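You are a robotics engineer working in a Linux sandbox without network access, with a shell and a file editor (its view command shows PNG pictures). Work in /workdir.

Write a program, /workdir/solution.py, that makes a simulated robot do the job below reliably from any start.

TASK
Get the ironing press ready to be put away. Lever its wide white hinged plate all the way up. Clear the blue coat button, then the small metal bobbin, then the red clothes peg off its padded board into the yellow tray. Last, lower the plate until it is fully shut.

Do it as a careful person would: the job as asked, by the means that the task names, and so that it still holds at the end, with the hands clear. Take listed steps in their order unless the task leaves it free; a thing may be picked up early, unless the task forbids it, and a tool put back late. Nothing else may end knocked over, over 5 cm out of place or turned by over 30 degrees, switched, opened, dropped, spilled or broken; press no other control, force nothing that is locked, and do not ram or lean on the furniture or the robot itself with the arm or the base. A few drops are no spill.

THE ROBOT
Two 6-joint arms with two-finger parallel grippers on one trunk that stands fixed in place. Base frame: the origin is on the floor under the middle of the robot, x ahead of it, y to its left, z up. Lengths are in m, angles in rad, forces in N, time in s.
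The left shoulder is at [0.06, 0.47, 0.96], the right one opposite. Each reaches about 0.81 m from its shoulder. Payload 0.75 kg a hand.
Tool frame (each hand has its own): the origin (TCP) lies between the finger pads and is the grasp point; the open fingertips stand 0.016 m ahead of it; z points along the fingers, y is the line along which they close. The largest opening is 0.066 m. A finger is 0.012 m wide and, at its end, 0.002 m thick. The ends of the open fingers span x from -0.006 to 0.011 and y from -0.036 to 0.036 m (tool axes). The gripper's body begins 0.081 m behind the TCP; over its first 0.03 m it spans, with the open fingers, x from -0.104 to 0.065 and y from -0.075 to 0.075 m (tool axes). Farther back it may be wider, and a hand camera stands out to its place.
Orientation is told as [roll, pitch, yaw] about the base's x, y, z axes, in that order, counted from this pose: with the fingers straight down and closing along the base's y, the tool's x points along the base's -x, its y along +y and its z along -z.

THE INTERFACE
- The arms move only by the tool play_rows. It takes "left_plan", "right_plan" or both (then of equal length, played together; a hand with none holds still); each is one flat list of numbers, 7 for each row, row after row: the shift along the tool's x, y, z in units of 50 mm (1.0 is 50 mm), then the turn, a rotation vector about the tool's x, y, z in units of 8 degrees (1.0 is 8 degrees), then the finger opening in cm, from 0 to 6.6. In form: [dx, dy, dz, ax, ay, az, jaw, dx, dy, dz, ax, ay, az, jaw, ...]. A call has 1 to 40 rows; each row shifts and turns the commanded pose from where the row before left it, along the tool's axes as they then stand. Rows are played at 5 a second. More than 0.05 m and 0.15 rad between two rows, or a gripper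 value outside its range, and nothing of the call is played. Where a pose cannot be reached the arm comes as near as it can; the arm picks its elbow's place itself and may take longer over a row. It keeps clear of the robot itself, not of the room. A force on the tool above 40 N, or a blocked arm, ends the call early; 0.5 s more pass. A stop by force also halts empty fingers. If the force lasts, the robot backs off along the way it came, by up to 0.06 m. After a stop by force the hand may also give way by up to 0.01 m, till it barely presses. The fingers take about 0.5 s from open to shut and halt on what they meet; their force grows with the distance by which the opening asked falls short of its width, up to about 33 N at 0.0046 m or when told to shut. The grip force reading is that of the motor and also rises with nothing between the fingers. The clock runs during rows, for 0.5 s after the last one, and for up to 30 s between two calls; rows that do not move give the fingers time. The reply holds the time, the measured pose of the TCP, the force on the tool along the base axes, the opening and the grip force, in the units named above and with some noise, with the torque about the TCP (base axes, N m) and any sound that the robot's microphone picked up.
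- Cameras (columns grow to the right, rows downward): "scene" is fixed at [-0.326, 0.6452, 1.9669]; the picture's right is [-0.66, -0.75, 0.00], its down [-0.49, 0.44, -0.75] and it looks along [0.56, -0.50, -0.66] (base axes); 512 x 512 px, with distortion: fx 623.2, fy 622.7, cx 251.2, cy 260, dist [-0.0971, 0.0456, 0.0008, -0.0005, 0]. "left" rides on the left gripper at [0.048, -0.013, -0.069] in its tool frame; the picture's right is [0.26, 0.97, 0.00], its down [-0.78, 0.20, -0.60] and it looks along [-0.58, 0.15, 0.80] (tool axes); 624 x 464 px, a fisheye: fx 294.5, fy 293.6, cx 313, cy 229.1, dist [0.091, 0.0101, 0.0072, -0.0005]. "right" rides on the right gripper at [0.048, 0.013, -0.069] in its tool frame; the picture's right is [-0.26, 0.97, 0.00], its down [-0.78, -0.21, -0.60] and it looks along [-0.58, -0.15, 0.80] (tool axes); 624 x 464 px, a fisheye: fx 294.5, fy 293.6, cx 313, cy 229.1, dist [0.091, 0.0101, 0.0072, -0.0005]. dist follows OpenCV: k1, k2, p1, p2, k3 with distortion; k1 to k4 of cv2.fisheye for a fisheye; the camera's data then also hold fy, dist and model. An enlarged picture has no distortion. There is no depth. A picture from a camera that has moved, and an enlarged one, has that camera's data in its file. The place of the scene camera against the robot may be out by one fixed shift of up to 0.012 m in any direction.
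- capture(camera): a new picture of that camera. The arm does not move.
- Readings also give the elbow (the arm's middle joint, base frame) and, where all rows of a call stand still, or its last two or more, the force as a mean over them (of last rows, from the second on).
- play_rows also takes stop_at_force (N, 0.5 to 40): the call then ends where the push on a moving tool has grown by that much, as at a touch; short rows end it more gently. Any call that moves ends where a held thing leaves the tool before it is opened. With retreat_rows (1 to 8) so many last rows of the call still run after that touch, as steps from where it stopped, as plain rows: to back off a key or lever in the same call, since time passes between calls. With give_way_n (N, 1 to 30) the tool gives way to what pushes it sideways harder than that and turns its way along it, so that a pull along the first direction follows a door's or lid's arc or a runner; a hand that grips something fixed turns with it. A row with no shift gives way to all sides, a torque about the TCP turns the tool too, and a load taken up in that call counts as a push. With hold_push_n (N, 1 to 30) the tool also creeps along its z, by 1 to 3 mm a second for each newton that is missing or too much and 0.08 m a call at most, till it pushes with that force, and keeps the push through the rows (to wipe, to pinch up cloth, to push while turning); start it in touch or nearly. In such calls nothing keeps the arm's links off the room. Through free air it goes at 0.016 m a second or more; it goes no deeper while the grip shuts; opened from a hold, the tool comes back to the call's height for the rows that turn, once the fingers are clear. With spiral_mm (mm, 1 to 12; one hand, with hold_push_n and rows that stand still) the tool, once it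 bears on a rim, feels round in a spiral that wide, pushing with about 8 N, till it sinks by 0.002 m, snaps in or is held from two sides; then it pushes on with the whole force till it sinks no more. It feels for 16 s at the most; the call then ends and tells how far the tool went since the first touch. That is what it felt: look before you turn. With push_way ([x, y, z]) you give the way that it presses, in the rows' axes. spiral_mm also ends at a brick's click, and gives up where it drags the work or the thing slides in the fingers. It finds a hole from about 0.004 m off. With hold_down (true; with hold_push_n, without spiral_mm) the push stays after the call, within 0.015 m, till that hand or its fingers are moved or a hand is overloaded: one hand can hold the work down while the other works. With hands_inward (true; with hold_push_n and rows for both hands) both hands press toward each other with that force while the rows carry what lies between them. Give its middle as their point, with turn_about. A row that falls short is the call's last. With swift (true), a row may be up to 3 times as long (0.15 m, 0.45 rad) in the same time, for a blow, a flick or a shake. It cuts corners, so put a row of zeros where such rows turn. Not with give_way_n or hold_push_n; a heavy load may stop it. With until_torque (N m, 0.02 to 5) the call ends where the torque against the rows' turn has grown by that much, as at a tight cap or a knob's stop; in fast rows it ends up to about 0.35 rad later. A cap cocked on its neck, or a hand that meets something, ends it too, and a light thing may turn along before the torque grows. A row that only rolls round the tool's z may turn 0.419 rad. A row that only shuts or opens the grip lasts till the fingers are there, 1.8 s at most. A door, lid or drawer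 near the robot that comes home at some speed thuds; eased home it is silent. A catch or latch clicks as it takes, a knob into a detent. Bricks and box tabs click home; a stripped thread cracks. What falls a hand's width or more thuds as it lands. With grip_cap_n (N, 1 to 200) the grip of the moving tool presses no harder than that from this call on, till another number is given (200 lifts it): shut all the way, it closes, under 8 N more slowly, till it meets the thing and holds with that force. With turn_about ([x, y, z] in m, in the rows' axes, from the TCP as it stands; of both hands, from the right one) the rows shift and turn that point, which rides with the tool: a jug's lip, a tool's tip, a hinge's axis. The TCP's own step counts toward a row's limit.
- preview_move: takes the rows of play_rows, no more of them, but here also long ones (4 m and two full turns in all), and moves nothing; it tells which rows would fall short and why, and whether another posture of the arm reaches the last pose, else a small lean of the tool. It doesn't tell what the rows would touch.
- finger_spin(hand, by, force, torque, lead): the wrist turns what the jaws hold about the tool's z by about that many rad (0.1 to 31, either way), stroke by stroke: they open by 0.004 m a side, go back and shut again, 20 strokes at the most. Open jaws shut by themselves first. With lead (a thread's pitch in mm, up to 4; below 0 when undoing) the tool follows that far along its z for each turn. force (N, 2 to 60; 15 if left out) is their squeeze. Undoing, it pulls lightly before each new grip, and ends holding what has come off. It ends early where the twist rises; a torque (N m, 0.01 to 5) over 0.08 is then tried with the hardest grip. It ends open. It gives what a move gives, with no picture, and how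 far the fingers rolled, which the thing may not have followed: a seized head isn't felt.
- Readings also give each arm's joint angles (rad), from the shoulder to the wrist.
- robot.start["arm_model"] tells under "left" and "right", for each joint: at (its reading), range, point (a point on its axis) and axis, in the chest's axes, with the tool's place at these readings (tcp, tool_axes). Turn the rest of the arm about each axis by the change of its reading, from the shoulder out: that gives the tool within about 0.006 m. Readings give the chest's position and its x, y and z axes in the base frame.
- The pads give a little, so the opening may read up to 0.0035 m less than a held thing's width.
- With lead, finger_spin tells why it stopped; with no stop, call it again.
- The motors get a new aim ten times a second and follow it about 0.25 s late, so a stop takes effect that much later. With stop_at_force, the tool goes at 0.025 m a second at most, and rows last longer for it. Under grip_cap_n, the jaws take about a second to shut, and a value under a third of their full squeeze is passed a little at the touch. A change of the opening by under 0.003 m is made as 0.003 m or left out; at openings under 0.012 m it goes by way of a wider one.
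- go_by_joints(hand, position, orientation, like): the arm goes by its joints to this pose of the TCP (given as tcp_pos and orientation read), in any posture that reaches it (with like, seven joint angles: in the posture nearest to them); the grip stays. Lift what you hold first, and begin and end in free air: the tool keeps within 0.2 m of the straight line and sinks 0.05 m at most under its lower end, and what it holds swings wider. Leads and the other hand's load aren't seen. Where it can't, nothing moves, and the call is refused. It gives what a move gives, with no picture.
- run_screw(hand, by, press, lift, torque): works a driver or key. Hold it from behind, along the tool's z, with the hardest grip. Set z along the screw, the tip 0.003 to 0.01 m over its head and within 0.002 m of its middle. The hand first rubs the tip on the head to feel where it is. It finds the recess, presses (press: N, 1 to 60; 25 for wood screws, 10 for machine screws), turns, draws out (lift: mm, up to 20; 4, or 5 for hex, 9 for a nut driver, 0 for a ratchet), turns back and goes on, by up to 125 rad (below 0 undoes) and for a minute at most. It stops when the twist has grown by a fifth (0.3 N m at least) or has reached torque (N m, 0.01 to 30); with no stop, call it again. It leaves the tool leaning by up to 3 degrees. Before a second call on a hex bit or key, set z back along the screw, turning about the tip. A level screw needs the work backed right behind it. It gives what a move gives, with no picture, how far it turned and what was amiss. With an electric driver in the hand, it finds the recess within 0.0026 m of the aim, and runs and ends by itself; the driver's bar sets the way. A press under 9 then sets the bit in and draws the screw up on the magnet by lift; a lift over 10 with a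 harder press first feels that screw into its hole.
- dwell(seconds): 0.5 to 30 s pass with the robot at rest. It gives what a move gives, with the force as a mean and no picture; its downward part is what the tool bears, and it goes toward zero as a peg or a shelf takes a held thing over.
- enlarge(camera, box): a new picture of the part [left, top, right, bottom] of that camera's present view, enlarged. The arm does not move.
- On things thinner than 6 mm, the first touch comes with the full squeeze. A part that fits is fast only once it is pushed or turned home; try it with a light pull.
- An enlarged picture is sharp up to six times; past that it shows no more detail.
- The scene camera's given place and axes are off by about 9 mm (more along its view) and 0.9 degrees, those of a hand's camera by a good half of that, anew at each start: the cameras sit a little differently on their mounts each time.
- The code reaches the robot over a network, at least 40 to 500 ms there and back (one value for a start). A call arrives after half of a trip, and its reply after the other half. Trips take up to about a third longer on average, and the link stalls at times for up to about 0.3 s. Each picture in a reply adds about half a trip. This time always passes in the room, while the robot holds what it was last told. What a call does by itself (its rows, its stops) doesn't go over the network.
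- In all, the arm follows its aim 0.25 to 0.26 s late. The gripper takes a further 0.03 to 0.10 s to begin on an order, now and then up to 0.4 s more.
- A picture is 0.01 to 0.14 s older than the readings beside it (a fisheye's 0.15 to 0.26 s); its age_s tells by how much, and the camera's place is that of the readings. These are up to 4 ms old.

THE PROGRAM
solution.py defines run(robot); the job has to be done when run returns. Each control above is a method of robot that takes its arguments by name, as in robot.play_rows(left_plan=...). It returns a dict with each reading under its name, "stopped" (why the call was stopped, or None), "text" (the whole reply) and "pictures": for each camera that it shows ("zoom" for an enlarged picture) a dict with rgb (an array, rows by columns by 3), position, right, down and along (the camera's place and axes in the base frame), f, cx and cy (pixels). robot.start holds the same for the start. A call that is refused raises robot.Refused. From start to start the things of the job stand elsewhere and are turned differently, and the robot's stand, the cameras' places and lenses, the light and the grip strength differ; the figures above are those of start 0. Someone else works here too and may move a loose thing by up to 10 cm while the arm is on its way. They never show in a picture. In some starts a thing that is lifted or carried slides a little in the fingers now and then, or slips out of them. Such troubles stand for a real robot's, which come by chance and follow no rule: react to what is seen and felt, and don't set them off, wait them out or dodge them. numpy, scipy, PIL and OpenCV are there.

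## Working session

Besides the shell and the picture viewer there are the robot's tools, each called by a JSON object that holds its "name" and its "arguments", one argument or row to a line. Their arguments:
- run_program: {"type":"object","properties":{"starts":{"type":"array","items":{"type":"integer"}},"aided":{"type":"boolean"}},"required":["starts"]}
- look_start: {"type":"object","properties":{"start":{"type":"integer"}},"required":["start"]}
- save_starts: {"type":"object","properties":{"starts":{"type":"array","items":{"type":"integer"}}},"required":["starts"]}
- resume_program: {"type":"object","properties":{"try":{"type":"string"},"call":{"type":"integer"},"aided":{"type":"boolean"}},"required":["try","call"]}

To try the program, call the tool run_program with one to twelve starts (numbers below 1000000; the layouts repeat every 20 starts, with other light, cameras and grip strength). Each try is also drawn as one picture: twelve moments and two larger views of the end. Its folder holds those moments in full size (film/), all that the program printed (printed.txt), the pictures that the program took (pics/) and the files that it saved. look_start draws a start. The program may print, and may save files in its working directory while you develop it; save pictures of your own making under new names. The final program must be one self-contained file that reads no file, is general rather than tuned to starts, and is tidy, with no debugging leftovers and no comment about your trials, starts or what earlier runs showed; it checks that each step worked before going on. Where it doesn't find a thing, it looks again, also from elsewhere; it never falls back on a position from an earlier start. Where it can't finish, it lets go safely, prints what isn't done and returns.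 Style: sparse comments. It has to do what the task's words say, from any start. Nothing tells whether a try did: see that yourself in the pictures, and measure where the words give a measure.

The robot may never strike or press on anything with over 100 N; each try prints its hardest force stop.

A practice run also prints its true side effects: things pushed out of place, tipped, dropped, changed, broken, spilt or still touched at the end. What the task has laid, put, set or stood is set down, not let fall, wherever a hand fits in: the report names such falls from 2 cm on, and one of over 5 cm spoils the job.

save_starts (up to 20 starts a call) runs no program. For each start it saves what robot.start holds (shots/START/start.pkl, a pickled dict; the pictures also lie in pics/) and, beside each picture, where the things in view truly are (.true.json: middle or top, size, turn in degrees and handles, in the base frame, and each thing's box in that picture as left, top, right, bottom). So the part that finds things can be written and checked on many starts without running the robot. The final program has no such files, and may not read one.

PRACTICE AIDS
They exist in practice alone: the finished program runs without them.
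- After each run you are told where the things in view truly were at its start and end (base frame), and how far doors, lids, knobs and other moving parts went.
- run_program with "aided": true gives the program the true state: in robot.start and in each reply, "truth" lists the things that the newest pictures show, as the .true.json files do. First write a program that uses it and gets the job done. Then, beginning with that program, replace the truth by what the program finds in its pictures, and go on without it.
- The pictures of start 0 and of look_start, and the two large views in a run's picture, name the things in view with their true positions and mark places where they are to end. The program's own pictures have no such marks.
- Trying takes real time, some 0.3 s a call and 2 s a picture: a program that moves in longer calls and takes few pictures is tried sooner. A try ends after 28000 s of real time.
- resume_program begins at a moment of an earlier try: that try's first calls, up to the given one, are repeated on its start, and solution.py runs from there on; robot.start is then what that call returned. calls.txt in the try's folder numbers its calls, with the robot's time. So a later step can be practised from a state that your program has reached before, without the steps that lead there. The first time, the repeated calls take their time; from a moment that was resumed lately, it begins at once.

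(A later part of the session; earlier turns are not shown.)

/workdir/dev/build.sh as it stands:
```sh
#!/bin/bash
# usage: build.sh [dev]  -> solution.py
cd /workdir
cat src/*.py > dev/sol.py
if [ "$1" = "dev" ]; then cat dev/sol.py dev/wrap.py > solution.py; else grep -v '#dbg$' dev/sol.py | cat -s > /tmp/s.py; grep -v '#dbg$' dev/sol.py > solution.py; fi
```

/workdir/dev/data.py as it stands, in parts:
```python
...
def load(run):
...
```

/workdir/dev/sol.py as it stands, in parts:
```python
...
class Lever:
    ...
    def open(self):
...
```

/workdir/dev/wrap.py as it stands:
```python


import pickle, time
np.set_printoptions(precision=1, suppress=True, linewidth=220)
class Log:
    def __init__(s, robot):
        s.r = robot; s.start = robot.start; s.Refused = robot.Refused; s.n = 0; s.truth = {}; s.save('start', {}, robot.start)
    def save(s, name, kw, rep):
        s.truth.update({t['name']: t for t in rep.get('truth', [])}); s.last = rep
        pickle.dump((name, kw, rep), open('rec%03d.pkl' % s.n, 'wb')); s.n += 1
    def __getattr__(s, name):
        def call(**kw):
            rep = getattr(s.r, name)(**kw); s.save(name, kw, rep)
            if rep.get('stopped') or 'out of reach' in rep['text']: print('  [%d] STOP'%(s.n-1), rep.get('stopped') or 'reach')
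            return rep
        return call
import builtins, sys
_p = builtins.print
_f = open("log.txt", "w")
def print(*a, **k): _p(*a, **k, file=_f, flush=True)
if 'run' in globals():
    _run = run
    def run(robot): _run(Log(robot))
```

```bash
cd /workdir && python - <<'E'
import pickle, glob, numpy as np, re
np.set_printoptions(suppress=True, linewidth=160)
for run in sorted(glob.glob('runs/0[12]*')+glob.glob('runs/03*')):
    recs=sorted(glob.glob(run+'/rec*.pkl'))
    try: log=open(run+'/log.txt',errors='ignore').read()
    except Exception: continue
    for m in re.finditer(r'\[(\d+)\] STOP (.*left the tool)',log):
        i=int(m.group(1))
        print(run,i,m.group(2), 'INJ' if 'INJECT' in log else '')
        for j in range(i-3,i+1):
            n,kw,r=pickle.load(open('%s/rec%03d.pkl'%(run,j),'rb'))
            if n!='play_rows': print('   ',j,n); continue
            p=np.reshape(kw.get('left_plan',[]),(-1,7))
            print('   ',j,len(p),r['t'],np.round(r['left_tcp_pos'],3),np.round(r['left_orientation'],2),r['left_width'],r['left_gripper_force'],np.round(r['left_contact_force']), 'path %.0f mm'%(50*np.linalg.norm(p[:,:3],axis=1).sum()))
        print('      ',r['text'][-200:].replace('\n',' | '))
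E
```

```text
runs/019_start2 11 stopped in row 4 (right hand): the held thing left the tool 
    8 0 17.6 [0.25  0.196 1.198] [ 0.01 -0.52 -0.62] 0.0661 0.0 [-0.  2. -2.] path 0 mm
    9 0 19.1 [0.25  0.196 1.198] [ 0.01 -0.52 -0.62] 0.0661 0.0 [ 0.  2. -3.] path 0 mm
    10 0 21.7 [0.25  0.196 1.198] [ 0.01 -0.52 -0.62] 0.0661 0.2 [-1.  1. -2.] path 0 mm
    11 0 23.9 [0.25  0.196 1.198] [ 0.01 -0.52 -0.62] 0.0661 0.2 [-1.  1. -2.] path 0 mm
       t axes: [[1.0, 0.0, 0.0], [0.0, 1.0, 0.0], [0.0, 0.0, 1.0]] | stops so far: 1, the hardest at 60 N | stopped in row 4 (right hand): the held thing left the tool; the commanded pose is now the measured one
runs/019_start8 27 stopped in row 4 (right hand): the held thing left the tool 
    24 0 43.1 [0.248 0.197 1.199] [ 0.01 -0.52 -0.62] 0.066 0.1 [0. 0. 0.] path 0 mm
    25 0 44.4 [0.248 0.197 1.199] [ 0.01 -0.52 -0.62] 0.066 0.0 [-0.  0. -0.] path 0 mm
    26 0 46.8 [0.248 0.197 1.199] [ 0.01 -0.52 -0.62] 0.066 0.1 [-0. -0.  0.] path 0 mm
    27 0 48.9 [0.248 0.197 1.199] [ 0.01 -0.52 -0.62] 0.066 0.0 [-0. -0.  1.] path 0 mm
       t axes: [[1.0, 0.0, 0.0], [0.0, 1.0, 0.0], [0.0, 0.0, 1.0]] | stops so far: 4, the hardest at 61 N | stopped in row 4 (right hand): the held thing left the tool; the commanded pose is now the measured one
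runs/019_start8 35 stopped in row 6 (right hand): the held thing left the tool 
    32 0 58.7 [0.248 0.197 1.199] [ 0.01 -0.52 -0.62] 0.066 0.0 [-1. -0.  1.] path 0 mm
    33 0 60.0 [0.248 0.197 1.199] [ 0.01 -0.52 -0.62] 0.066 0.0 [-0.  0.  0.] path 0 mm
    34 0 62.2 [0.248 0.197 1.199] [ 0.01 -0.52 -0.62] 0.066 0.0 [-0.  0. -0.] path 0 mm
    35 0 64.7 [0.248 0.197 1.199] [ 0.01 -0.52 -0.62] 0.066 0.2 [-0. -0.  1.] path 0 mm
       t axes: [[1.0, 0.0, 0.0], [0.0, 1.0, 0.0], [0.0, 0.0, 1.0]] | stops so far: 5, the hardest at 61 N | stopped in row 6 (right hand): the held thing left the tool; the commanded pose is now the measured one
runs/019_start8 43 stopped in row 5 (right hand): the held thing left the tool 
    40 0 74.1 [0.248 0.197 1.199] [ 0.01 -0.52 -0.62] 0.066 0.1 [-1.  0.  0.] path 0 mm
    41 0 75.4 [0.248 0.197 1.199] [ 0.01 -0.52 -0.62] 0.066 0.1 [-0. -0.  1.] path 0 mm
    42 0 77.3 [0.248 0.197 1.199] [ 0.01 -0.52 -0.62] 0.066 0.1 [-0.  0.  0.] path 0 mm
    43 0 79.5 [0.248 0.197 1.199] [ 0.01 -0.52 -0.62] 0.066 0.1 [-1. -0.  0.] path 0 mm
       t axes: [[1.0, 0.0, 0.0], [0.0, 1.0, 0.0], [0.0, 0.0, 1.0]] | stops so far: 6, the hardest at 61 N | stopped in row 5 (right hand): the held thing left the tool; the commanded pose is now the measured one
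runs/021_start8 69 stopped in row 3 (left hand): the held thing left the tool 
    66 4 101.8 [0.37  0.124 0.947] [-0.03 -0.42 -0.8 ] 0.0204 16.1 [ 12. -14.  -2.] path 43 mm
    67 capture
    68 9 104.8 [0.396 0.093 0.853] [-0.   -0.45 -0.82] 0.0204 16.7 [ 3. -2.  6.] path 141 mm
    69 3 106.8 [0.395 0.091 0.833] [-0.02 -0.44 -0.81] 0.0 13.9 [ 3. -4.  0.] path 20 mm
        position: [-0.0, 0.0001, 0.9598] | chest axes: [[1.0, 0.0, 0.0], [0.0, 1.0, 0.0], [0.0, 0.0, 1.0]] | stopped in row 3 (left hand): the held thing left the tool; the commanded pose is now the measured one
runs/027_start45 86 stopped in row 18 (left hand): the held thing left the tool INJ
    83 3 129.0 [0.583 0.009 0.904] [ 0.   -0.78 -0.72] 0.0203 16.0 [-0. -0.  9.] path 0 mm
    84 3 130.2 [0.583 0.009 0.904] [ 0.   -0.78 -0.72] 0.0203 15.8 [-1.  0.  9.] path 0 mm
    85 8 132.5 [0.567 0.009 0.927] [ 0.   -0.77 -0.72] 0.0203 15.8 [ 20. -18.  -2.] path 71 mm
    86 29 138.3 [0.426 0.127 0.932] [-0.06 -0.68 -0.  ] 0.0 0.1 [-2.  3. -1.] path 351 mm
       0, 0.0, 0.0], [0.0, 1.0, 0.0], [0.0, 0.0, 1.0]] | heard: thud | stops so far: 1, the hardest at 40 N | stopped in row 18 (left hand): the held thing left the tool; the commanded pose is now the measured one
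runs/027_start45 107 stopped in row 7 (left hand): the held thing left the tool INJ
    104 capture
    105 4 170.7 [0.367 0.212 0.954] [-0.   -0.3  -0.67] 0.0203 16.3 [11. -8. -2.] path 47 mm
    106 capture
    107 9 173.7 [0.397 0.182 0.885] [-0.   -0.3  -0.67] 0.0 0.0 [-3.  2. -2.] path 142 mm
       st axes: [[1.0, 0.0, 0.0], [0.0, 1.0, 0.0], [0.0, 0.0, 1.0]] | stops so far: 1, the hardest at 40 N | stopped in row 7 (left hand): the held thing left the tool; the commanded pose is now the measured one
runs/031_start49 60 stopped in row 9 (left hand): the held thing left the tool INJ
    57 3 83.7 [ 0.522 -0.011  0.907] [-0.04 -0.64 -0.78] 0.0201 16.7 [-9. 12.  6.] path 0 mm
    58 3 84.9 [ 0.522 -0.011  0.907] [-0.04 -0.64 -0.78] 0.0201 16.5 [-8. 11.  6.] path 0 mm
    59 7 86.9 [ 0.515 -0.018  0.925] [-0.05 -0.62 -0.79] 0.0201 15.8 [-2.  2. -8.] path 67 mm
    60 19 91.0 [ 0.412 -0.02   0.932] [-0.04 -0.4  -0.79] 0.0 0.1 [ 6. -9.  4.] path 281 mm
       .0001, -0.0003, 0.96] | chest axes: [[1.0, 0.0, 0.0], [0.0, 1.0, 0.0], [0.0, 0.0, 1.0]] | heard: thud | stopped in row 9 (left hand): the held thing left the tool; the commanded pose is now the measured one
runs/033_start58 65 stopped in row 23 (left hand): the held thing left the tool 
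    62 3 91.9 [ 0.475 -0.015  0.903] [-0.03 -0.41 -0.79] 0.0205 15.3 [-4.  9.  7.] path 0 mm
    63 3 93.2 [ 0.475 -0.015  0.903] [-0.03 -0.41 -0.79] 0.0205 14.8 [-4.  9.  9.] path 0 mm
    64 7 95.2 [ 0.466 -0.02   0.923] [-0.05 -0.4  -0.79] 0.0205 15.3 [-6.  7. -7.] path 60 mm
    65 23 103.1 [0.363 0.141 0.86 ] [-0.03 -0.41 -0.23] 0.0 9.2 [ 3. -4.  2.] path 380 mm
        | chest axes: [[1.0, 0.0, 0.0], [0.0, 1.0, 0.0], [0.0, 0.0, 1.0]] | head pan, tilt: [-0.068, 0.764] | stopped in row 23 (left hand): the held thing left the tool; the commanded pose is now the measured one
```

```bash
cd /workdir && grep -n "def bite" -A8 src/*.py; grep -n "def standing" -A8 src/*.py; grep -n "TIP_NEAR" src/b_view.py | head -3; for r in 032_start56 033_start57 032_start59; do awk '{d=$2-p; p=$2; if (d>5.5 && $1>50) printf "%s:%.1f ", $1, d}' runs/$r/calls.txt; echo; done
cat > solution.py <<'E'
import numpy as np, cv2
def run(robot):
    np.set_printoptions(suppress=True, precision=5)
    r = robot.start
    print(r['t'], r['left_width'], r['left_gripper_force'])
    ims = []
    for k in range(14):
        z = robot.enlarge(camera='left', box=[270, 210, 430, 330])
        b = [t for t in (z['truth'] if isinstance(z['truth'], list) else [dict(v, name=n) for n, v in z['truth'].items()]) if 'button' in str(t.get('name'))]
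        r = robot.dwell(seconds=1.5)
        print(r['t'], r['left_width'], r['left_gripper_force'], r['left_tcp_pos'], b and b[0].get('centre'), r['stopped'])
        ims.append(cv2.resize(z['pictures']['zoom']['rgb'], (320, 240), interpolation=cv2.INTER_AREA))
    cv2.imwrite('hold.png', np.vstack([np.hstack(ims[i:i + 4]) for i in (0, 4, 8)])[:, :, ::-1])
E
sed -n 58,68p runs/033_start58/calls.txt
```

```text
src/e_scene.py:26:def bite(lean):
src/e_scene.py-27-    """In the tool frame: the point of a surface whose thing the leaning fingertips pinch best."""
src/e_scene.py-28-    ahead = 0.005 * max(1 - lean / (45 * DEG), 0)
src/e_scene.py-29-    return np.array([TIP_NEAR - ahead * np.cos(lean), 0, TIP_Z + ahead * np.sin(lean)])
src/e_scene.py-30-
src/e_scene.py-31-
src/e_scene.py-32-def standing(stance):
src/e_scene.py-33-    axes = leaning(stance.heading, stance.lean)
src/e_scene.py-34-    return stance.point - axes @ bite(stance.lean), axes
src/e_scene.py:32:def standing(stance):
src/e_scene.py-33-    axes = leaning(stance.heading, stance.lean)
src/e_scene.py-34-    return stance.point - axes @ bite(stance.lean), axes
src/e_scene.py-35-
src/e_scene.py-36-
src/e_scene.py-37-def anywhere(points, eye):
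src/e_scene.py-38-    return True
src/e_scene.py-39-
src/e_scene.py-40-
51:    [TIP_NEAR, 0, TIP_Z], [TIP_FAR, 0, TIP_Z], [TIP_NEAR, 0.0015, TIP_Z],
113:        near, far = np.array([TIP_NEAR, 0, TIP_Z]), np.array([TIP_FAR, 0, TIP_Z])
57:6.9 81:6.2 133:5.9 
64:7.0 87:6.2 114:8.0 137:5.6 
74:7.4 101:6.6 150:6.0 
58 85.1 s play_rows
59 86.2 s play_rows
60 89.2 s play_rows
61 89.3 s capture
62 91.9 s play_rows
63 93.2 s play_rows
64 95.2 s play_rows
65 103.1 s play_rows
66 104.0 s play_rows
67 105.4 s play_rows
68 106.9 s play_rows
```

{"name": "resume_program", "arguments": {
  "try": "033_start58",
  "call": 64,
  "aided": true
}}

```text
start 58: the program ran to its end; ended at 128 s after 28 calls; force stops 0; side effects: button is still touched; picture: runs/034_start58/film.png
truly, at the start (base frame, m): ironing press plate middle [0.54, -0.04, 0.998], turned to 25.0 degrees (shut 0.0, open 60.0); coat button middle [0.47, -0.02, 0.887], turned 90.0 degrees; battery tray middle [0.34, 0.16, 0.811], turned 90.0 degrees; empty bobbin middle [0.46, 0.06, 0.891], turned 90.0 degrees; clothes peg middle [0.445, 0.15, 0.89], turned 90.0 degrees; sewing machine stitch dial middle [0.498, 0.53, 1.0], turned to 0.0 degrees (shut 0.0, open 180.0); red thread spool middle [0.59, 0.53, 1.106], turned 90.0 degrees; sewing machine handwheel middle [0.57, 0.468, 1.02], turned to 0.0 degrees (shut 0.0, open 360.0); sewing machine run switch middle [0.497, 0.53, 0.905], turned to -0.0 degrees (shut 0.0, open 50.0); bobbin winder spindle middle [0.58, 0.65, 1.083], turned to 0.0 degrees (shut 0.0, open 360.0); sewing machine middle [0.545, 0.71, 0.97], turned -90.0 degrees
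truly, at the end (base frame, m): ironing press plate middle [0.598, -0.04, 1.086], turned to 59.8 degrees (shut 0.0, open 60.0); coat button middle [0.47, -0.023, 0.916], turned 83.0 degrees; battery tray middle [0.34, 0.16, 0.811], turned 90.0 degrees; empty bobbin middle [0.46, 0.06, 0.891], turned 90.0 degrees; clothes peg middle [0.445, 0.15, 0.89], turned 90.0 degrees; ironing press middle [0.57, -0.04, 0.875], turned -90.0 degrees; ironing press heating shoe middle [0.569, -0.04, 1.076], turned to 1.2 degrees (shut -2.0, open 2.0); right sewing drawer middle [0.456, 0.0, 0.684], slid to 0.0 (shut 0.0, open 0.32)
truly, parts that move: ironing press plate turns from 0 (shut) to 60 (open) degrees: 25 at the start, 24.4 to 60 on the way, 59.8 at the end; sewing machine stitch dial turns from 0 (shut) to 180 (open) degrees: 0 at the start, 0 to 0 on the way, 0 at the end; sewing machine handwheel turns from 0 (shut) to 360 (open) degrees: 0 at the start, 0 to 0 on the way, 0 at the end; sewing machine run switch turns from 0 (shut) to 50 (open) degrees: -0 at the start, -0 to -0 on the way, -0 at the end; bobbin winder spindle turns from 0 (shut) to 360 (open) degrees: 0 at the start, 0 to 0 on the way, 0 at the end; ironing press heating shoe turns from -2 (shut) to 2 (open) degrees: 0.7 at the start, 0.5 to 1.2 on the way, 1.2 at the end; right sewing drawer slides from 0 (shut) to 320 (open) mm: 0 at the start, 0 to 0 on the way, 0 at the end
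95.2 0.0205 15.5
97.6 0.0205 15.3 [0.4669, -0.02, 0.9246] [0.469, -0.021, 0.908] None
99.9 0.0205 16.2 [0.4671, -0.0202, 0.9258] [0.469, -0.022, 0.909] None
102.2 0.0205 15.7 [0.467, -0.0204, 0.9267] [0.469, -0.022, 0.91] None
104.8 0.0205 15.1 [0.4671, -0.0205, 0.9274] [0.469, -0.022, 0.911] None
107.1 0.0205 15.9 [0.4673, -0.0207, 0.9282] [0.469, -0.022, 0.912] None
109.5 0.0205 15.2 [0.4671, -0.0209, 0.9288] [0.469, -0.022, 0.913] None
111.8 0.0205 15.2 [0.4672, -0.0209, 0.9293] [0.469, -0.022, 0.913] None
114.2 0.0205 15.1 [0.4672, -0.0209, 0.9299] [0.469, -0.023, 0.914] None
116.5 0.0205 15.3 [0.4672, -0.0209, 0.9303] [0.469, -0.023, 0.914] None
118.8 0.0205 14.9 [0.4676, -0.021, 0.9305] [0.469, -0.023, 0.915] None
121.2 0.0205 15.6 [0.4677, -0.021, 0.9309] [0.47, -0.023, 0.915] None
123.5 0.0205 15.9 [0.4674, -0.0209, 0.9312] [0.47, -0.023, 0.915] None
125.8 0.0205 15.8 [0.4674, -0.0209, 0.9315] [0.47, -0.023, 0.916] None
128.2 0.0205 15.2 [0.4676, -0.0211, 0.9318] [0.47, -0.023, 0.916] None
```

```bash
cd /workdir && bash dev/build.sh && ls runs/034_start58
```

```text
calls.txt
film
film.png
hold.png
pics
printed.txt
solution.py
```

View /workdir/runs/034_start58/hold.png

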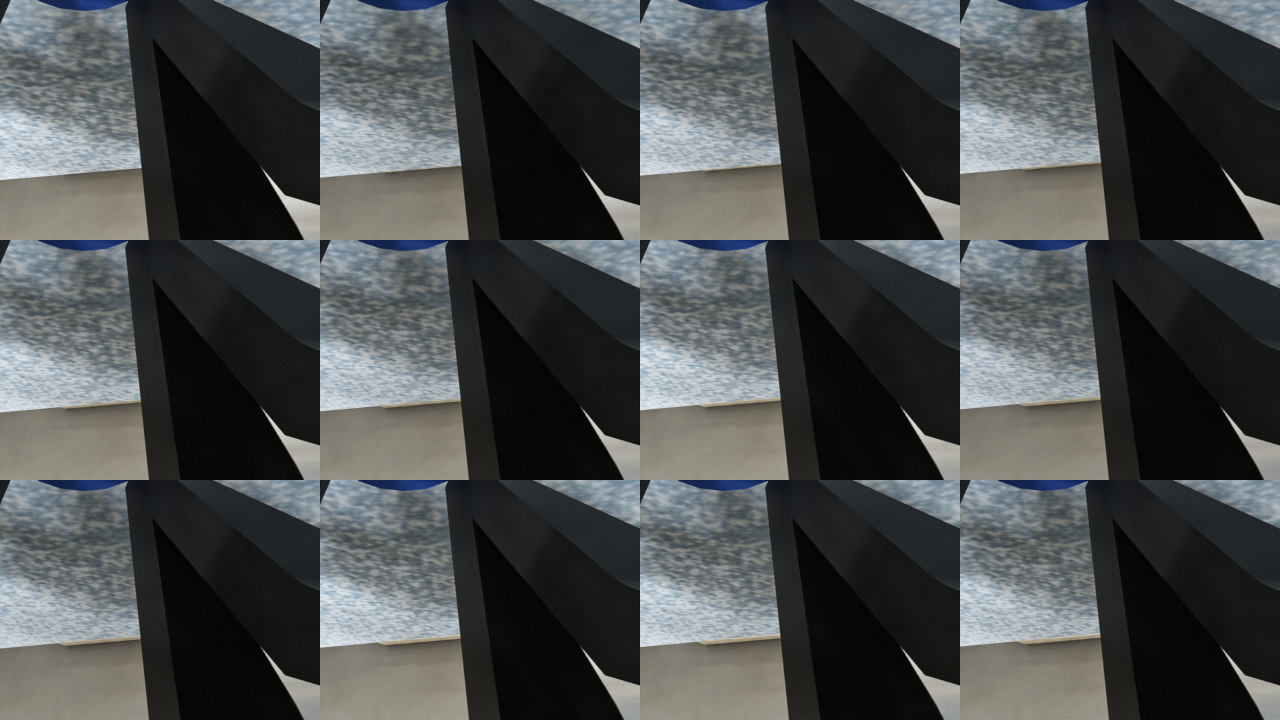

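```bash
cd /workdir && python - <<'E'
import cv2, glob, numpy as np
fs=sorted(glob.glob('runs/032_start65/pics/*.png'))
fs=[f for f in fs if int(f.split('/')[-1][:3])>=57]
def mont(fs,name):
    ims=[]
    for f in fs:
        im=cv2.resize(cv2.imread(f),(312,232),interpolation=cv2.INTER_AREA); cv2.putText(im,f.split('/')[-1][:-4],(4,16),0,0.55,(0,255,255),2); ims.append(im)
    while len(ims)%5: ims.append(0*ims[0])
    cv2.imwrite(name,np.vstack([np.hstack(ims[i:i+5]) for i in range(0,len(ims),5)]))
mont(fs[:25],'pics/v.png'); mont(fs[25:],'pics/v2.png')
E
sed -n 42,240p runs/032_start65/calls.txt | awk '{d=$2-p; p=$2; printf "%s:%s%.1f ", $1, ($4=="capture"?"C":""), d}'
```

```text
42:C70.0 43:2.5 44:2.4 45:C0.3 46:4.9 47:1.2 48:1.2 49:1.2 50:C0.3 51:2.2 52:2.9 53:C0.2 54:4.8 55:4.7 56:1.2 57:1.2 58:1.3 59:C0.3 60:2.0 61:1.2 62:1.2 63:1.3 64:2.0 65:C0.3 66:1.8 67:1.3 68:1.2 69:1.2 70:3.3 71:C0.3 72:2.0 73:1.3 74:1.2 75:1.2 76:3.0 77:C0.3 78:2.5 79:1.4 80:2.2 81:5.2 82:1.0 83:1.7 84:1.8 85:1.5 86:3.7 87:3.2 88:C0.4 89:4.0 90:C0.3 91:4.4 92:C0.3 93:5.0 94:1.3 95:1.2 96:1.2 97:C0.3 98:2.1 99:1.4 100:1.3 101:1.2 102:3.5 103:C0.3 104:2.1 105:1.2 106:1.4 107:1.2 108:3.5 109:C0.2 110:1.7 111:1.6 112:1.2 113:1.2 114:3.0 115:C0.3 116:2.7 117:1.4 118:2.6 119:4.9 120:1.2 121:1.6 122:1.9 123:1.7 124:2.8 125:C0.3 126:4.2 127:C0.3 128:5.3 129:1.2 130:C0.2 131:2.2 132:1.3 133:1.6 134:1.2 135:3.1 136:2.6 137:C0.4 138:4.0 139:C0.3 140:4.7 141:1.2 142:C0.3 143:2.3 144:2.0 145:C0.3 146:2.5 147:1.4 148:2.6 149:6.1 150:C0.4 151:2.0 152:1.2 153:2.0 154:C0.3 155:1.4 156:1.8 157:1.6 158:2.9 159:1.8 160:C0.3 161:2.5 162:C0.3 163:4.4 164:1.2 165:C0.3 166:1.7 167:1.2 168:2.9 169:C0.3 170:2.0 171:1.3 172:1.2 173:1.4 174:2.2 175:2.6 176:C0.3 177:4.7 178:1.2 179:1.2 180:C0.3 181:2.1 182:1.4 183:1.2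 184:1.2 185:3.0 186:C0.3 187:1.9 188:1.3 189:1.2 190:1.3 191:3.0 192:C0.3 193:1.9 194:1.3 195:1.1 196:1.3 197:3.0 198:C0.3 199:2.4 200:1.4 201:2.2 202:8.0 203:C0.3 204:2.1 205:1.2 206:2.2 207:C0.3 208:1.2 209:2.5 210:1.6 211:2.8 212:3.8 213:C0.3 214:2.6 215:C0.3 216:4.8 217:1.3 218:1.4 219:C0.3 220:2.0 221:1.3 222:1.3 223:2.6 224:C0.4 225:2.3 226:1.2 227:1.2 228:2.6 229:C0.4 230:3.1 231:1.4 232:2.3 233:6.5 234:C0.2 235:2.5 236:C0.3 237:2.8 238:1.7 239:2.4 240:C0.3 
```

View /workdir/pics/v.png

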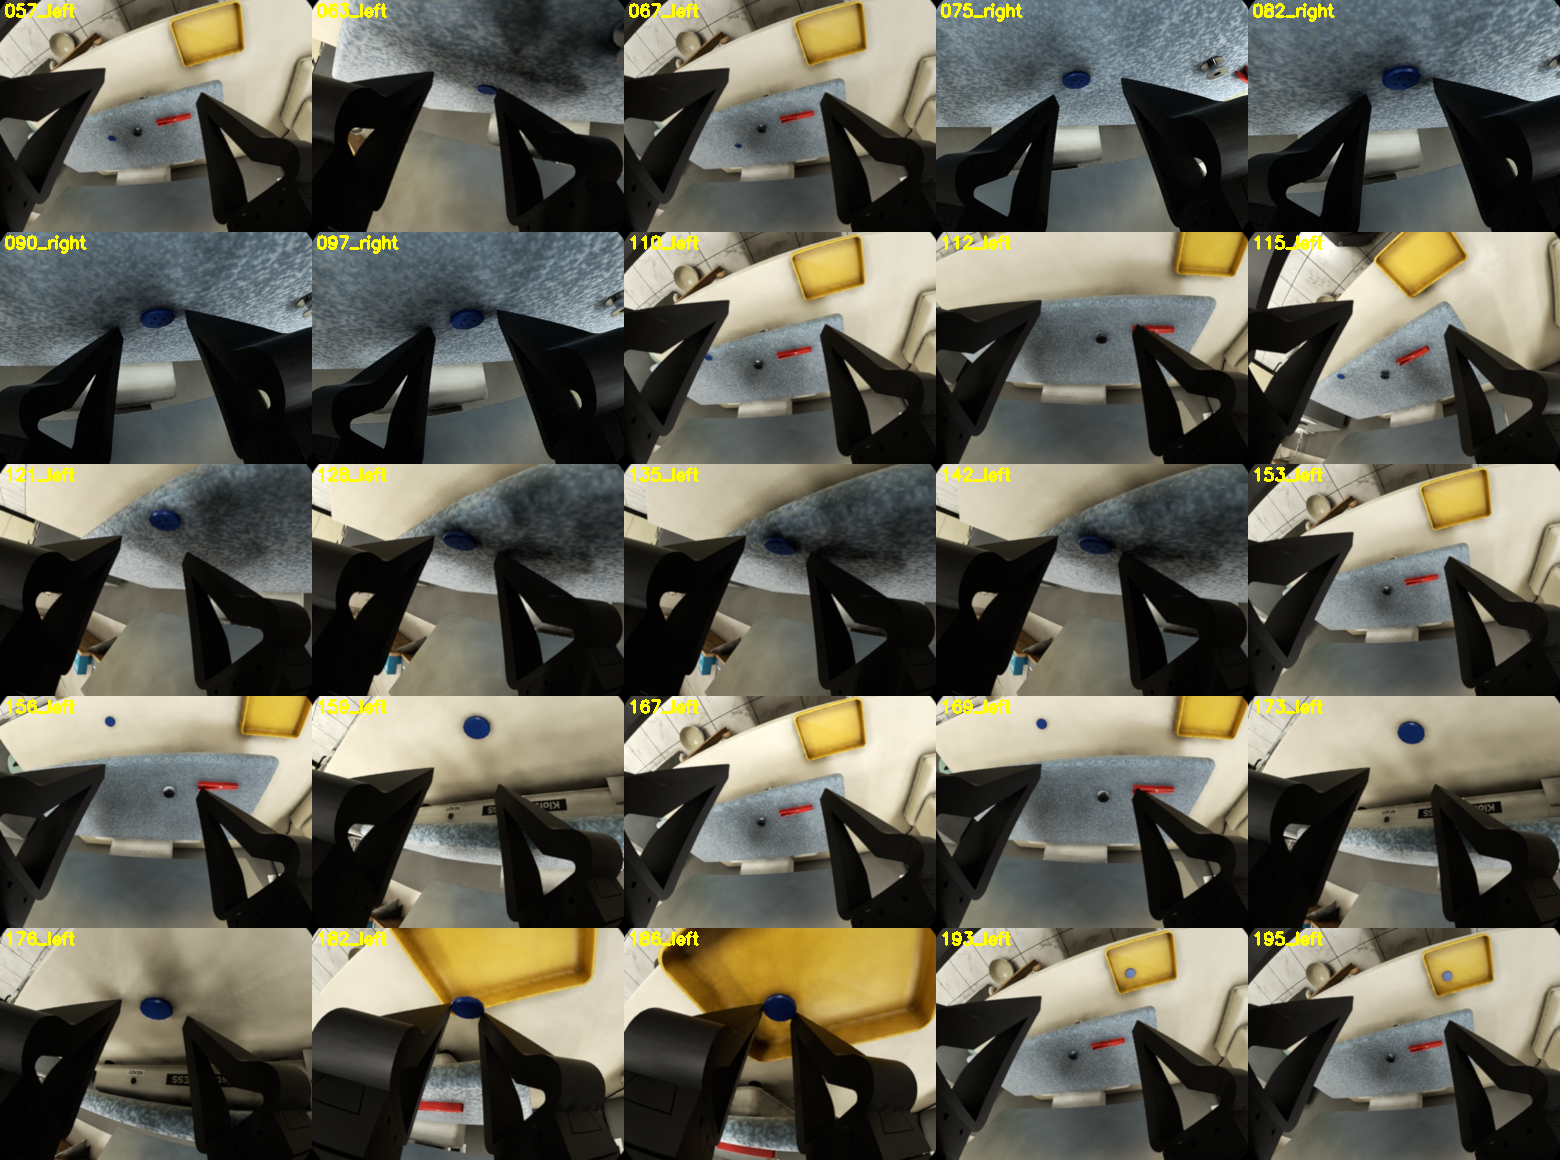

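```bash
cd /workdir && for r in runs/018* runs/021* runs/022* runs/023* runs/025* runs/026* runs/029* runs/032* runs/033*; do n=$(wc -l < $r/calls.txt); echo "$r calls $n  $(grep -ac 'left the tool' $r/log.txt 2>/dev/null)"; done; python - <<'E'
import cv2, glob, numpy as np
fs=sorted(glob.glob('runs/032_start59/pics/*.png'))
fs=[f for f in fs if int(f.split('/')[-1][:3])>=57]
def mont(fs,name):
    ims=[]
    for f in fs:
        im=cv2.resize(cv2.imread(f),(312,232),interpolation=cv2.INTER_AREA); cv2.putText(im,f.split('/')[-1][:-4],(4,16),0,0.55,(0,255,255),2); ims.append(im)
    while len(ims)%5: ims.append(0*ims[0])
    cv2.imwrite(name,np.vstack([np.hstack(ims[i:i+5]) for i in range(0,len(ims),5)]))
mont(fs[:20],'pics/v.png')
E
```

```text
runs/018_start0 calls 169  0
runs/018_start1 calls 139  0
runs/018_start10 calls 144  0
runs/018_start7 calls 149  0
runs/021_start14 calls 153  0
runs/021_start2 calls 189  0
runs/021_start5 calls 183  0
runs/021_start8 calls 165  1
runs/022_start24 calls 148  0
runs/022_start26 calls 152  0
runs/022_start29 calls 159  0
runs/022_start32 calls 147  0
runs/022_start33 calls 173  0
runs/022_start36 calls 150  0
runs/023_start40 calls 156  
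runs/023_start41 calls 157  
runs/023_start42 calls 155  
runs/023_start43 calls 161  
runs/023_start44 calls 158  
runs/023_start45 calls 159  
runs/025_start46 calls 155  
runs/025_start47 calls 156  
runs/025_start48 calls 181  
runs/025_start49 calls 143  
runs/025_start50 calls 173  
runs/025_start51 calls 158  
runs/025_start52 calls 159  
runs/025_start53 calls 153  
runs/025_start54 calls 161  
runs/025_start55 calls 141  
runs/026_start48 calls 231  0
runs/026_start50 calls 160  0
runs/029_start45 calls 177  0
runs/029_start47 calls 157  0
runs/029_start48 calls 172  0
runs/029_start50 calls 163  0
runs/032_start56 calls 148  
runs/032_start57 calls 145  
runs/032_start58 calls 150  
runs/032_start59 calls 163  
runs/032_start60 calls 164  
runs/032_start61 calls 166  
runs/032_start62 calls 170  
runs/032_start63 calls 162  
runs/032_start64 calls 161  
runs/032_start65 calls 272  
runs/033_start57 calls 150  0
runs/033_start58 calls 147  1
runs/033_start65 calls 169  0
```

View /workdir/pics/v.png

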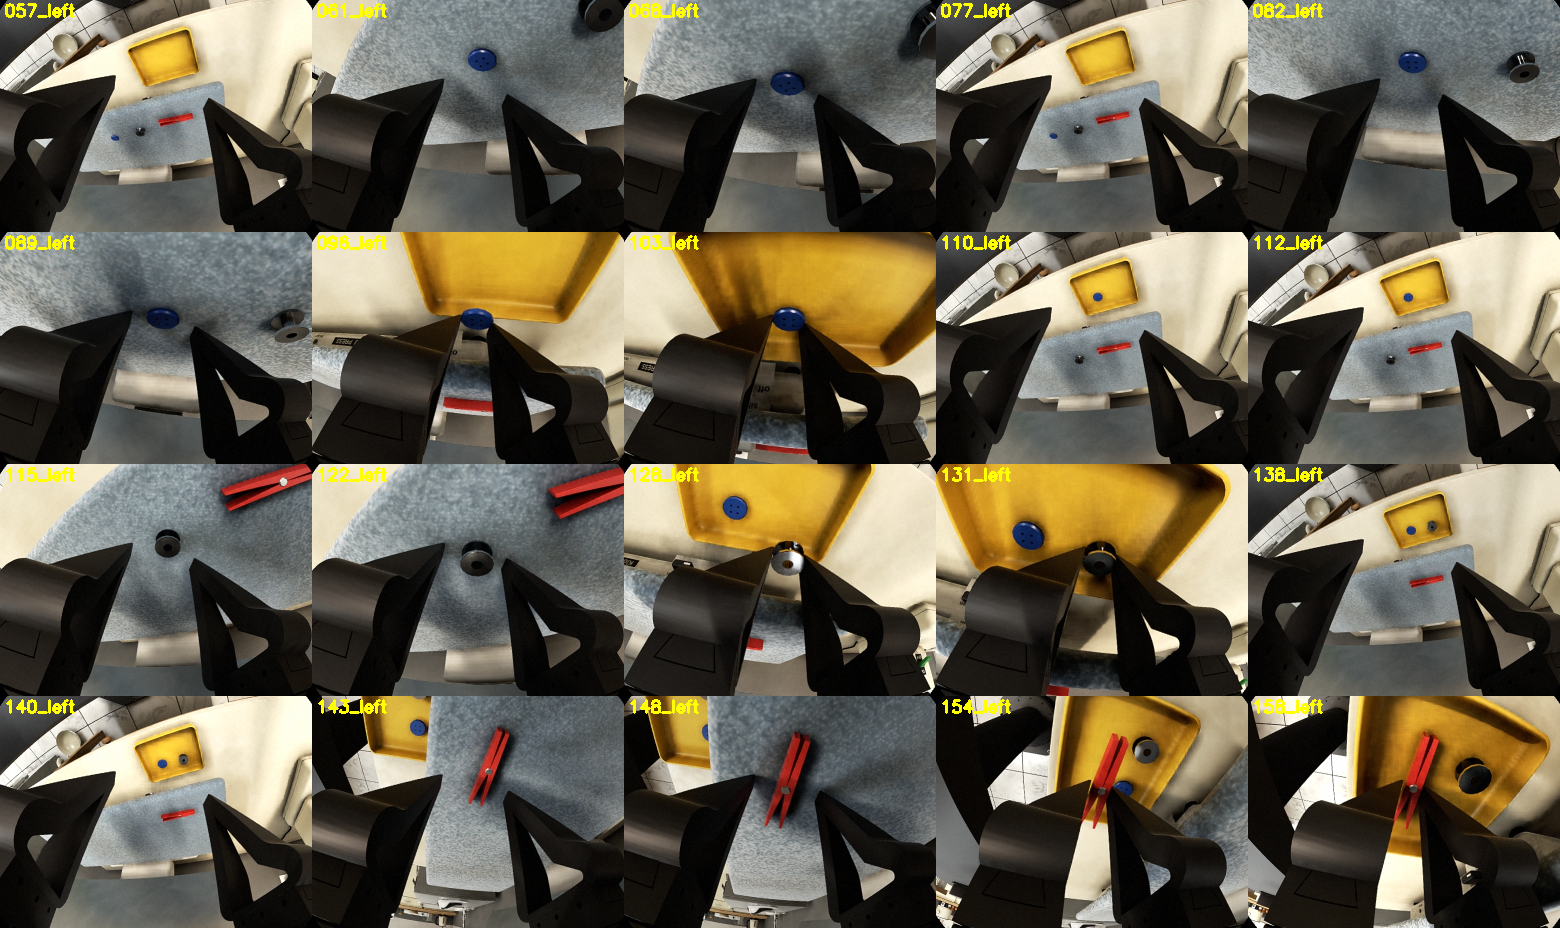

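```bash
cd /workdir && python - <<'E'
import pickle, numpy as np
n,kw,r=pickle.load(open('runs/033_start58/rec065.pkl','rb'))
p=np.reshape(kw['left_plan'],(-1,7))
np.set_printoptions(suppress=True,precision=2,linewidth=150)
print(p, {k:v for k,v in kw.items() if 'plan' not in k})
open('solution.py','w').write('''
import numpy as np, cv2
P = np.array(%r)
def run(robot):
    ims = []
    for k in range(0, 27, 3):
        z = robot.enlarge(camera='left', box=[270, 140, 410, 245])
        ims.append(cv2.resize(z['pictures']['zoom']['rgb'], (440, 330), interpolation=cv2.INTER_AREA))
        if k < len(P):
            r = robot.play_rows(left_plan=[float(v) for v in P[k:k + 3].ravel()])
            print(k, r['t'], r['left_width'], r['left_gripper_force'], r['left_tcp_pos'], r['left_contact_force'], r['stopped'])
    cv2.imwrite('hold.png', np.vstack([np.hstack(ims[i:i + 3]) for i in (0, 3, 6)])[:, :, ::-1])
''' % p.tolist())
E
```

```text
[[-0.04 -0.01 -0.11 -0.    0.03  0.    0.  ]
 [ 0.25 -0.22 -0.02 -0.02  0.04  0.01  0.  ]
 [ 0.25 -0.22 -0.02 -0.02  0.04  0.01  0.  ]
 [ 0.25 -0.22 -0.02 -0.02  0.04  0.01  0.  ]
 [ 0.24 -0.28 -0.09 -0.11 -0.04 -0.27  0.  ]
 [ 0.25 -0.27 -0.09 -0.11 -0.04 -0.27  0.  ]
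 [ 0.26 -0.26 -0.1  -0.11 -0.04 -0.27  0.  ]
 [ 0.27 -0.25 -0.11 -0.11 -0.04 -0.27  0.  ]
 [ 0.15  0.02  0.3  -0.12  0.03 -0.21  0.  ]
 [ 0.15  0.02  0.3  -0.12  0.03 -0.21  0.  ]
 [ 0.14  0.02  0.31 -0.12  0.03 -0.21  0.  ]
 [ 0.14  0.02  0.31 -0.12  0.03 -0.21  0.  ]
 [ 0.14  0.02  0.31 -0.12  0.03 -0.21  0.  ]
 [ 0.09  0.34 -0.09 -0.06 -0.03 -0.17  0.  ]
 [ 0.08  0.34 -0.08 -0.06 -0.03 -0.17  0.  ]
 [ 0.08  0.34 -0.08 -0.06 -0.03 -0.17  0.  ]
 [ 0.07  0.35 -0.08 -0.06 -0.03 -0.17  0.  ]
 [ 0.06  0.35 -0.08 -0.06 -0.03 -0.17  0.  ]
 [ 0.05  0.35 -0.07 -0.06 -0.03 -0.17  0.  ]
 [ 0.04  0.35 -0.07 -0.06 -0.03 -0.17  0.  ]
 [ 0.03  0.35 -0.07 -0.06 -0.03 -0.17  0.  ]
 [ 0.02  0.35 -0.07 -0.06 -0.03 -0.17  0.  ]
 [ 0.    0.    0.    0.    0.    0.    0.  ]] {}
```

{"name": "resume_program", "arguments": {
  "try": "033_start58",
  "call": 64,
  "aided": true
}}

```text
start 58: the program ran to its end; ended at 108 s after 17 calls; force stops 0; side effects: button was dropped, not set down; coat button was let fall 9 cm into its place; picture: runs/035_start58/film.png
truly, at the start (base frame, m): ironing press plate middle [0.54, -0.04, 0.998], turned to 25.0 degrees (shut 0.0, open 60.0); coat button middle [0.47, -0.02, 0.887], turned 90.0 degrees; battery tray middle [0.34, 0.16, 0.811], turned 90.0 degrees; empty bobbin middle [0.46, 0.06, 0.891], turned 90.0 degrees; clothes peg middle [0.445, 0.15, 0.89], turned 90.0 degrees; sewing machine stitch dial middle [0.498, 0.53, 1.0], turned to 0.0 degrees (shut 0.0, open 180.0); red thread spool middle [0.59, 0.53, 1.106], turned 90.0 degrees; sewing machine handwheel middle [0.57, 0.468, 1.02], turned to 0.0 degrees (shut 0.0, open 360.0); sewing machine run switch middle [0.497, 0.53, 0.905], turned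 to -0.0 degrees (shut 0.0, open 50.0); bobbin winder spindle middle [0.58, 0.65, 1.083], turned to 0.0 degrees (shut 0.0, open 360.0); sewing machine middle [0.545, 0.71, 0.97], turned -90.0 degrees
truly, at the end (base frame, m): ironing press plate middle [0.598, -0.04, 1.086], turned to 59.8 degrees (shut 0.0, open 60.0); coat button middle [0.352, -0.025, 0.802], turned 43.0 degrees; battery tray middle [0.34, 0.16, 0.811], turned 90.0 degrees; empty bobbin middle [0.46, 0.06, 0.891], turned 90.0 degrees; clothes peg middle [0.445, 0.15, 0.89], turned 90.0 degrees; right sewing drawer middle [0.456, 0.0, 0.684], slid to 0.0 (shut 0.0, open 0.32); ironing press middle [0.57, -0.04, 0.875], turned -90.0 degrees; ironing press heating shoe middle [0.569, -0.04, 1.076], turned to 1.2 degrees (shut -2.0, open 2.0); sewing machine run switch middle [0.497, 0.53, 0.905], turned to -0.0 degrees (shut 0.0, open 50.0); sewing machine handwheel middle [0.57, 0.468, 1.02], turned to 0.0 degrees (shut 0.0, open 360.0); sewing machine stitch dial middle [0.498, 0.53, 1.0], turned to 0.0 degrees (shut 0.0, open 180.0)
truly, parts that move: ironing press plate turns from 0 (shut) to 60 (open) degrees: 25 at the start, 25 to 59.8 on the way, 59.8 at the end; sewing machine stitch dial turns from 0 (shut) to 180 (open) degrees: 0 at the start, 0 to 0 on the way, 0 at the end; sewing machine handwheel turns from 0 (shut) to 360 (open) degrees: 0 at the start, 0 to 0 on the way, 0 at the end; sewing machine run switch turns from 0 (shut) to 50 (open) degrees: -0 at the start, -0 to -0 on the way, -0 at the end; bobbin winder spindle turns from 0 (shut) to 360 (open) degrees: 0 at the start, 0 to 0 on the way, 0 at the end; ironing press heating shoe turns from -2 (shut) to 2 (open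) degrees: 1.2 at the start, 1.2 to 1.2 on the way, 1.2 at the end; right sewing drawer slides from 0 (shut) to 320 (open) mm: 0 at the start, 0 to 0 on the way, 0 at the end
0 96.7 0.0205 15.5 [0.4365, -0.0196, 0.921] [19.3, -23.5, 0.9] None
3 98.1 0.0205 15.7 [0.3813, -0.0197, 0.9183] [13.0, -20.9, -0.2] None
6 99.6 0.0205 15.3 [0.3421, -0.0212, 0.9108] [7.0, -13.5, 1.7] None
9 101.7 0.0 9.1 [0.3428, -0.0209, 0.8746] [5.5, -9.7, 2.2] stopped in row 3 (left hand): the held thing left the tool; the commanded pose is now the measured one
12 103.2 0.0 9.3 [0.3464, 0.0148, 0.8502] [8.8, -17.5, -4.2] None
15 104.7 0.0 9.0 [0.3535, 0.0683, 0.858] [8.4, -14.5, -5.1] None
18 106.2 0.0 9.4 [0.3612, 0.1207, 0.8642] [9.1, -13.6, -3.8] None
21 107.5 0.0 9.0 [0.3636, 0.1388, 0.8663] [9.3, -14.0, -4.8] None
```

View /workdir/runs/035_start58/hold.png

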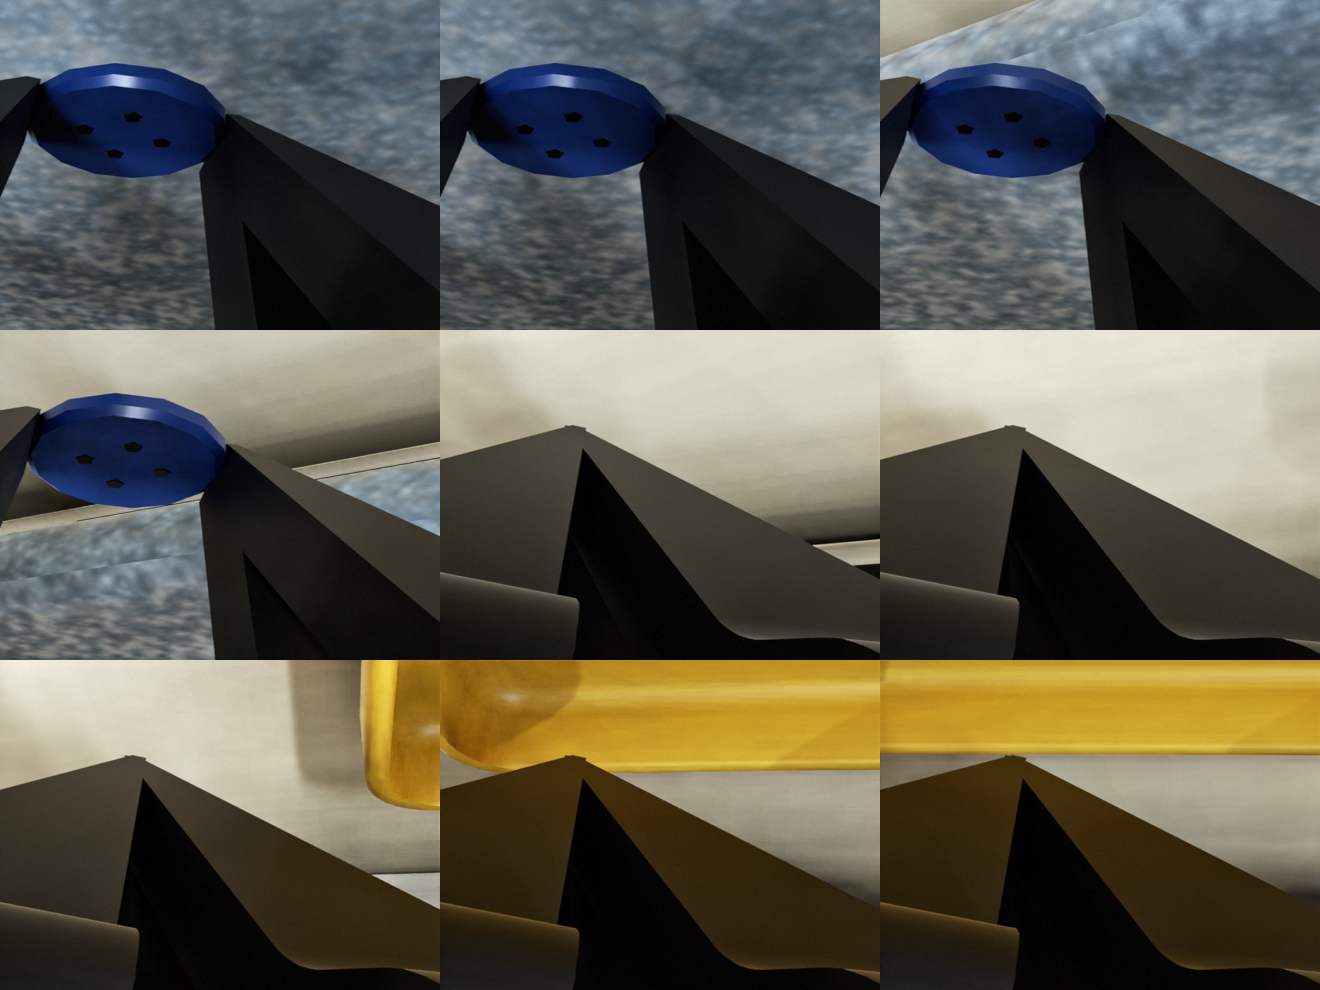

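```bash
cd /workdir && cp solution.py dev/walk_test.py && bash dev/build.sh && wc -l solution.py
```

```text
1452 solution.py
```

```bash
cd /workdir && sed "s/for v in P\[k:k + 3\].ravel()\])/for v in P[k:k + 3].ravel()], grip_cap_n=200)/" dev/walk_test.py > solution.py && grep -c grip_cap_n solution.py
```

```text
1
```

{"name": "resume_program", "arguments": {
  "try": "033_start58",
  "call": 64,
  "aided": true
}}

```text
start 58: the program ran to its end; ended at 107 s after 17 calls; force stops 0; side effects: button is still touched; picture: runs/036_start58/film.png
truly, at the start (base frame, m): ironing press plate middle [0.54, -0.04, 0.998], turned to 25.0 degrees (shut 0.0, open 60.0); coat button middle [0.47, -0.02, 0.887], turned 90.0 degrees; battery tray middle [0.34, 0.16, 0.811], turned 90.0 degrees; empty bobbin middle [0.46, 0.06, 0.891], turned 90.0 degrees; clothes peg middle [0.445, 0.15, 0.89], turned 90.0 degrees; sewing machine stitch dial middle [0.498, 0.53, 1.0], turned to 0.0 degrees (shut 0.0, open 180.0); red thread spool middle [0.59, 0.53, 1.106], turned 90.0 degrees; sewing machine handwheel middle [0.57, 0.468, 1.02], turned to 0.0 degrees (shut 0.0, open 360.0); sewing machine run switch middle [0.497, 0.53, 0.905], turned to -0.0 degrees (shut 0.0, open 50.0); bobbin winder spindle middle [0.58, 0.65, 1.083], turned to 0.0 degrees (shut 0.0, open 360.0); sewing machine middle [0.545, 0.71, 0.97], turned -90.0 degrees
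truly, at the end (base frame, m): ironing press plate middle [0.598, -0.04, 1.086], turned to 59.8 degrees (shut 0.0, open 60.0); coat button middle [0.364, 0.142, 0.843], turned 116.0 degrees; battery tray middle [0.34, 0.16, 0.811], turned 90.0 degrees; empty bobbin middle [0.46, 0.06, 0.891], turned 90.0 degrees; clothes peg middle [0.445, 0.15, 0.89], turned 90.0 degrees; right sewing drawer middle [0.456, 0.0, 0.684], slid to 0.0 (shut 0.0, open 0.32); ironing press middle [0.57, -0.04, 0.875], turned -90.0 degrees; ironing press heating shoe middle [0.569, -0.04, 1.076], turned to 1.2 degrees (shut -2.0, open 2.0); sewing machine run switch middle [0.497, 0.53, 0.905], turned to -0.0 degrees (shut 0.0, open 50.0); sewing machine handwheel middle [0.57, 0.468, 1.02], turned to 0.0 degrees (shut 0.0, open 360.0); sewing machine stitch dial middle [0.498, 0.53, 1.0], turned to 0.0 degrees (shut 0.0, open 180.0)
truly, parts that move: ironing press plate turns from 0 (shut) to 60 (open) degrees: 25 at the start, 25 to 59.8 on the way, 59.8 at the end; sewing machine stitch dial turns from 0 (shut) to 180 (open) degrees: 0 at the start, 0 to 0 on the way, 0 at the end; sewing machine handwheel turns from 0 (shut) to 360 (open) degrees: 0 at the start, 0 to 0 on the way, 0 at the end; sewing machine run switch turns from 0 (shut) to 50 (open) degrees: -0 at the start, -0 to -0 on the way, -0 at the end; bobbin winder spindle turns from 0 (shut) to 360 (open) degrees: 0 at the start, 0 to 0 on the way, 0 at the end; ironing press heating shoe turns from -2 (shut) to 2 (open) degrees: 1.2 at the start, 1.2 to 1.2 on the way, 1.2 at the end; right sewing drawer slides from 0 (shut) to 320 (open) mm: 0 at the start, 0 to 0 on the way, 0 at the end; ironing press heat dial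 turns from 0 (shut) to 180 (open) degrees: 0 at the start, 0 to 0 on the way, 0 at the end
0 96.7 0.0202 32.0 [0.4365, -0.0195, 0.9209] [19.1, -23.1, 0.5] None
3 98.1 0.0202 32.2 [0.3809, -0.0197, 0.9186] [13.0, -20.8, -0.1] None
6 99.6 0.0202 31.8 [0.3421, -0.0213, 0.9104] [6.9, -13.5, 1.6] None
9 101.0 0.0202 32.0 [0.3427, -0.0207, 0.8755] [3.0, -3.1, 6.0] None
12 102.5 0.0202 32.2 [0.3443, 0.017, 0.8408] [8.8, -17.5, -4.5] None
15 104.0 0.0202 31.9 [0.3513, 0.0701, 0.8489] [8.9, -15.6, -4.6] None
18 105.4 0.0202 32.3 [0.3587, 0.1223, 0.8567] [9.1, -13.5, -3.9] None
21 106.7 0.0202 31.9 [0.3615, 0.1416, 0.8597] [8.8, -13.9, -5.5] None
```

```bash
cd /workdir && python - <<'E'
src=open('dev/walk_test.py').read()
head=src[:src.index('def run')]
open('dev/grip_test.py','w').write(head+'''
CAP = 200
def run(robot):
    back = np.c_[-P[::-1, :6], P[:, 6]]
    for k in range(10):
        r = robot.play_rows(left_plan=[float(v) for v in (back if k % 2 else P).ravel()], grip_cap_n=CAP)
        print(k, r['t'], r['left_width'], r['left_gripper_force'], r['left_tcp_pos'], r['stopped'])
        if r['stopped']:
            break
''')
E
cp dev/grip_test.py solution.py
```

```text
(no output)
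```

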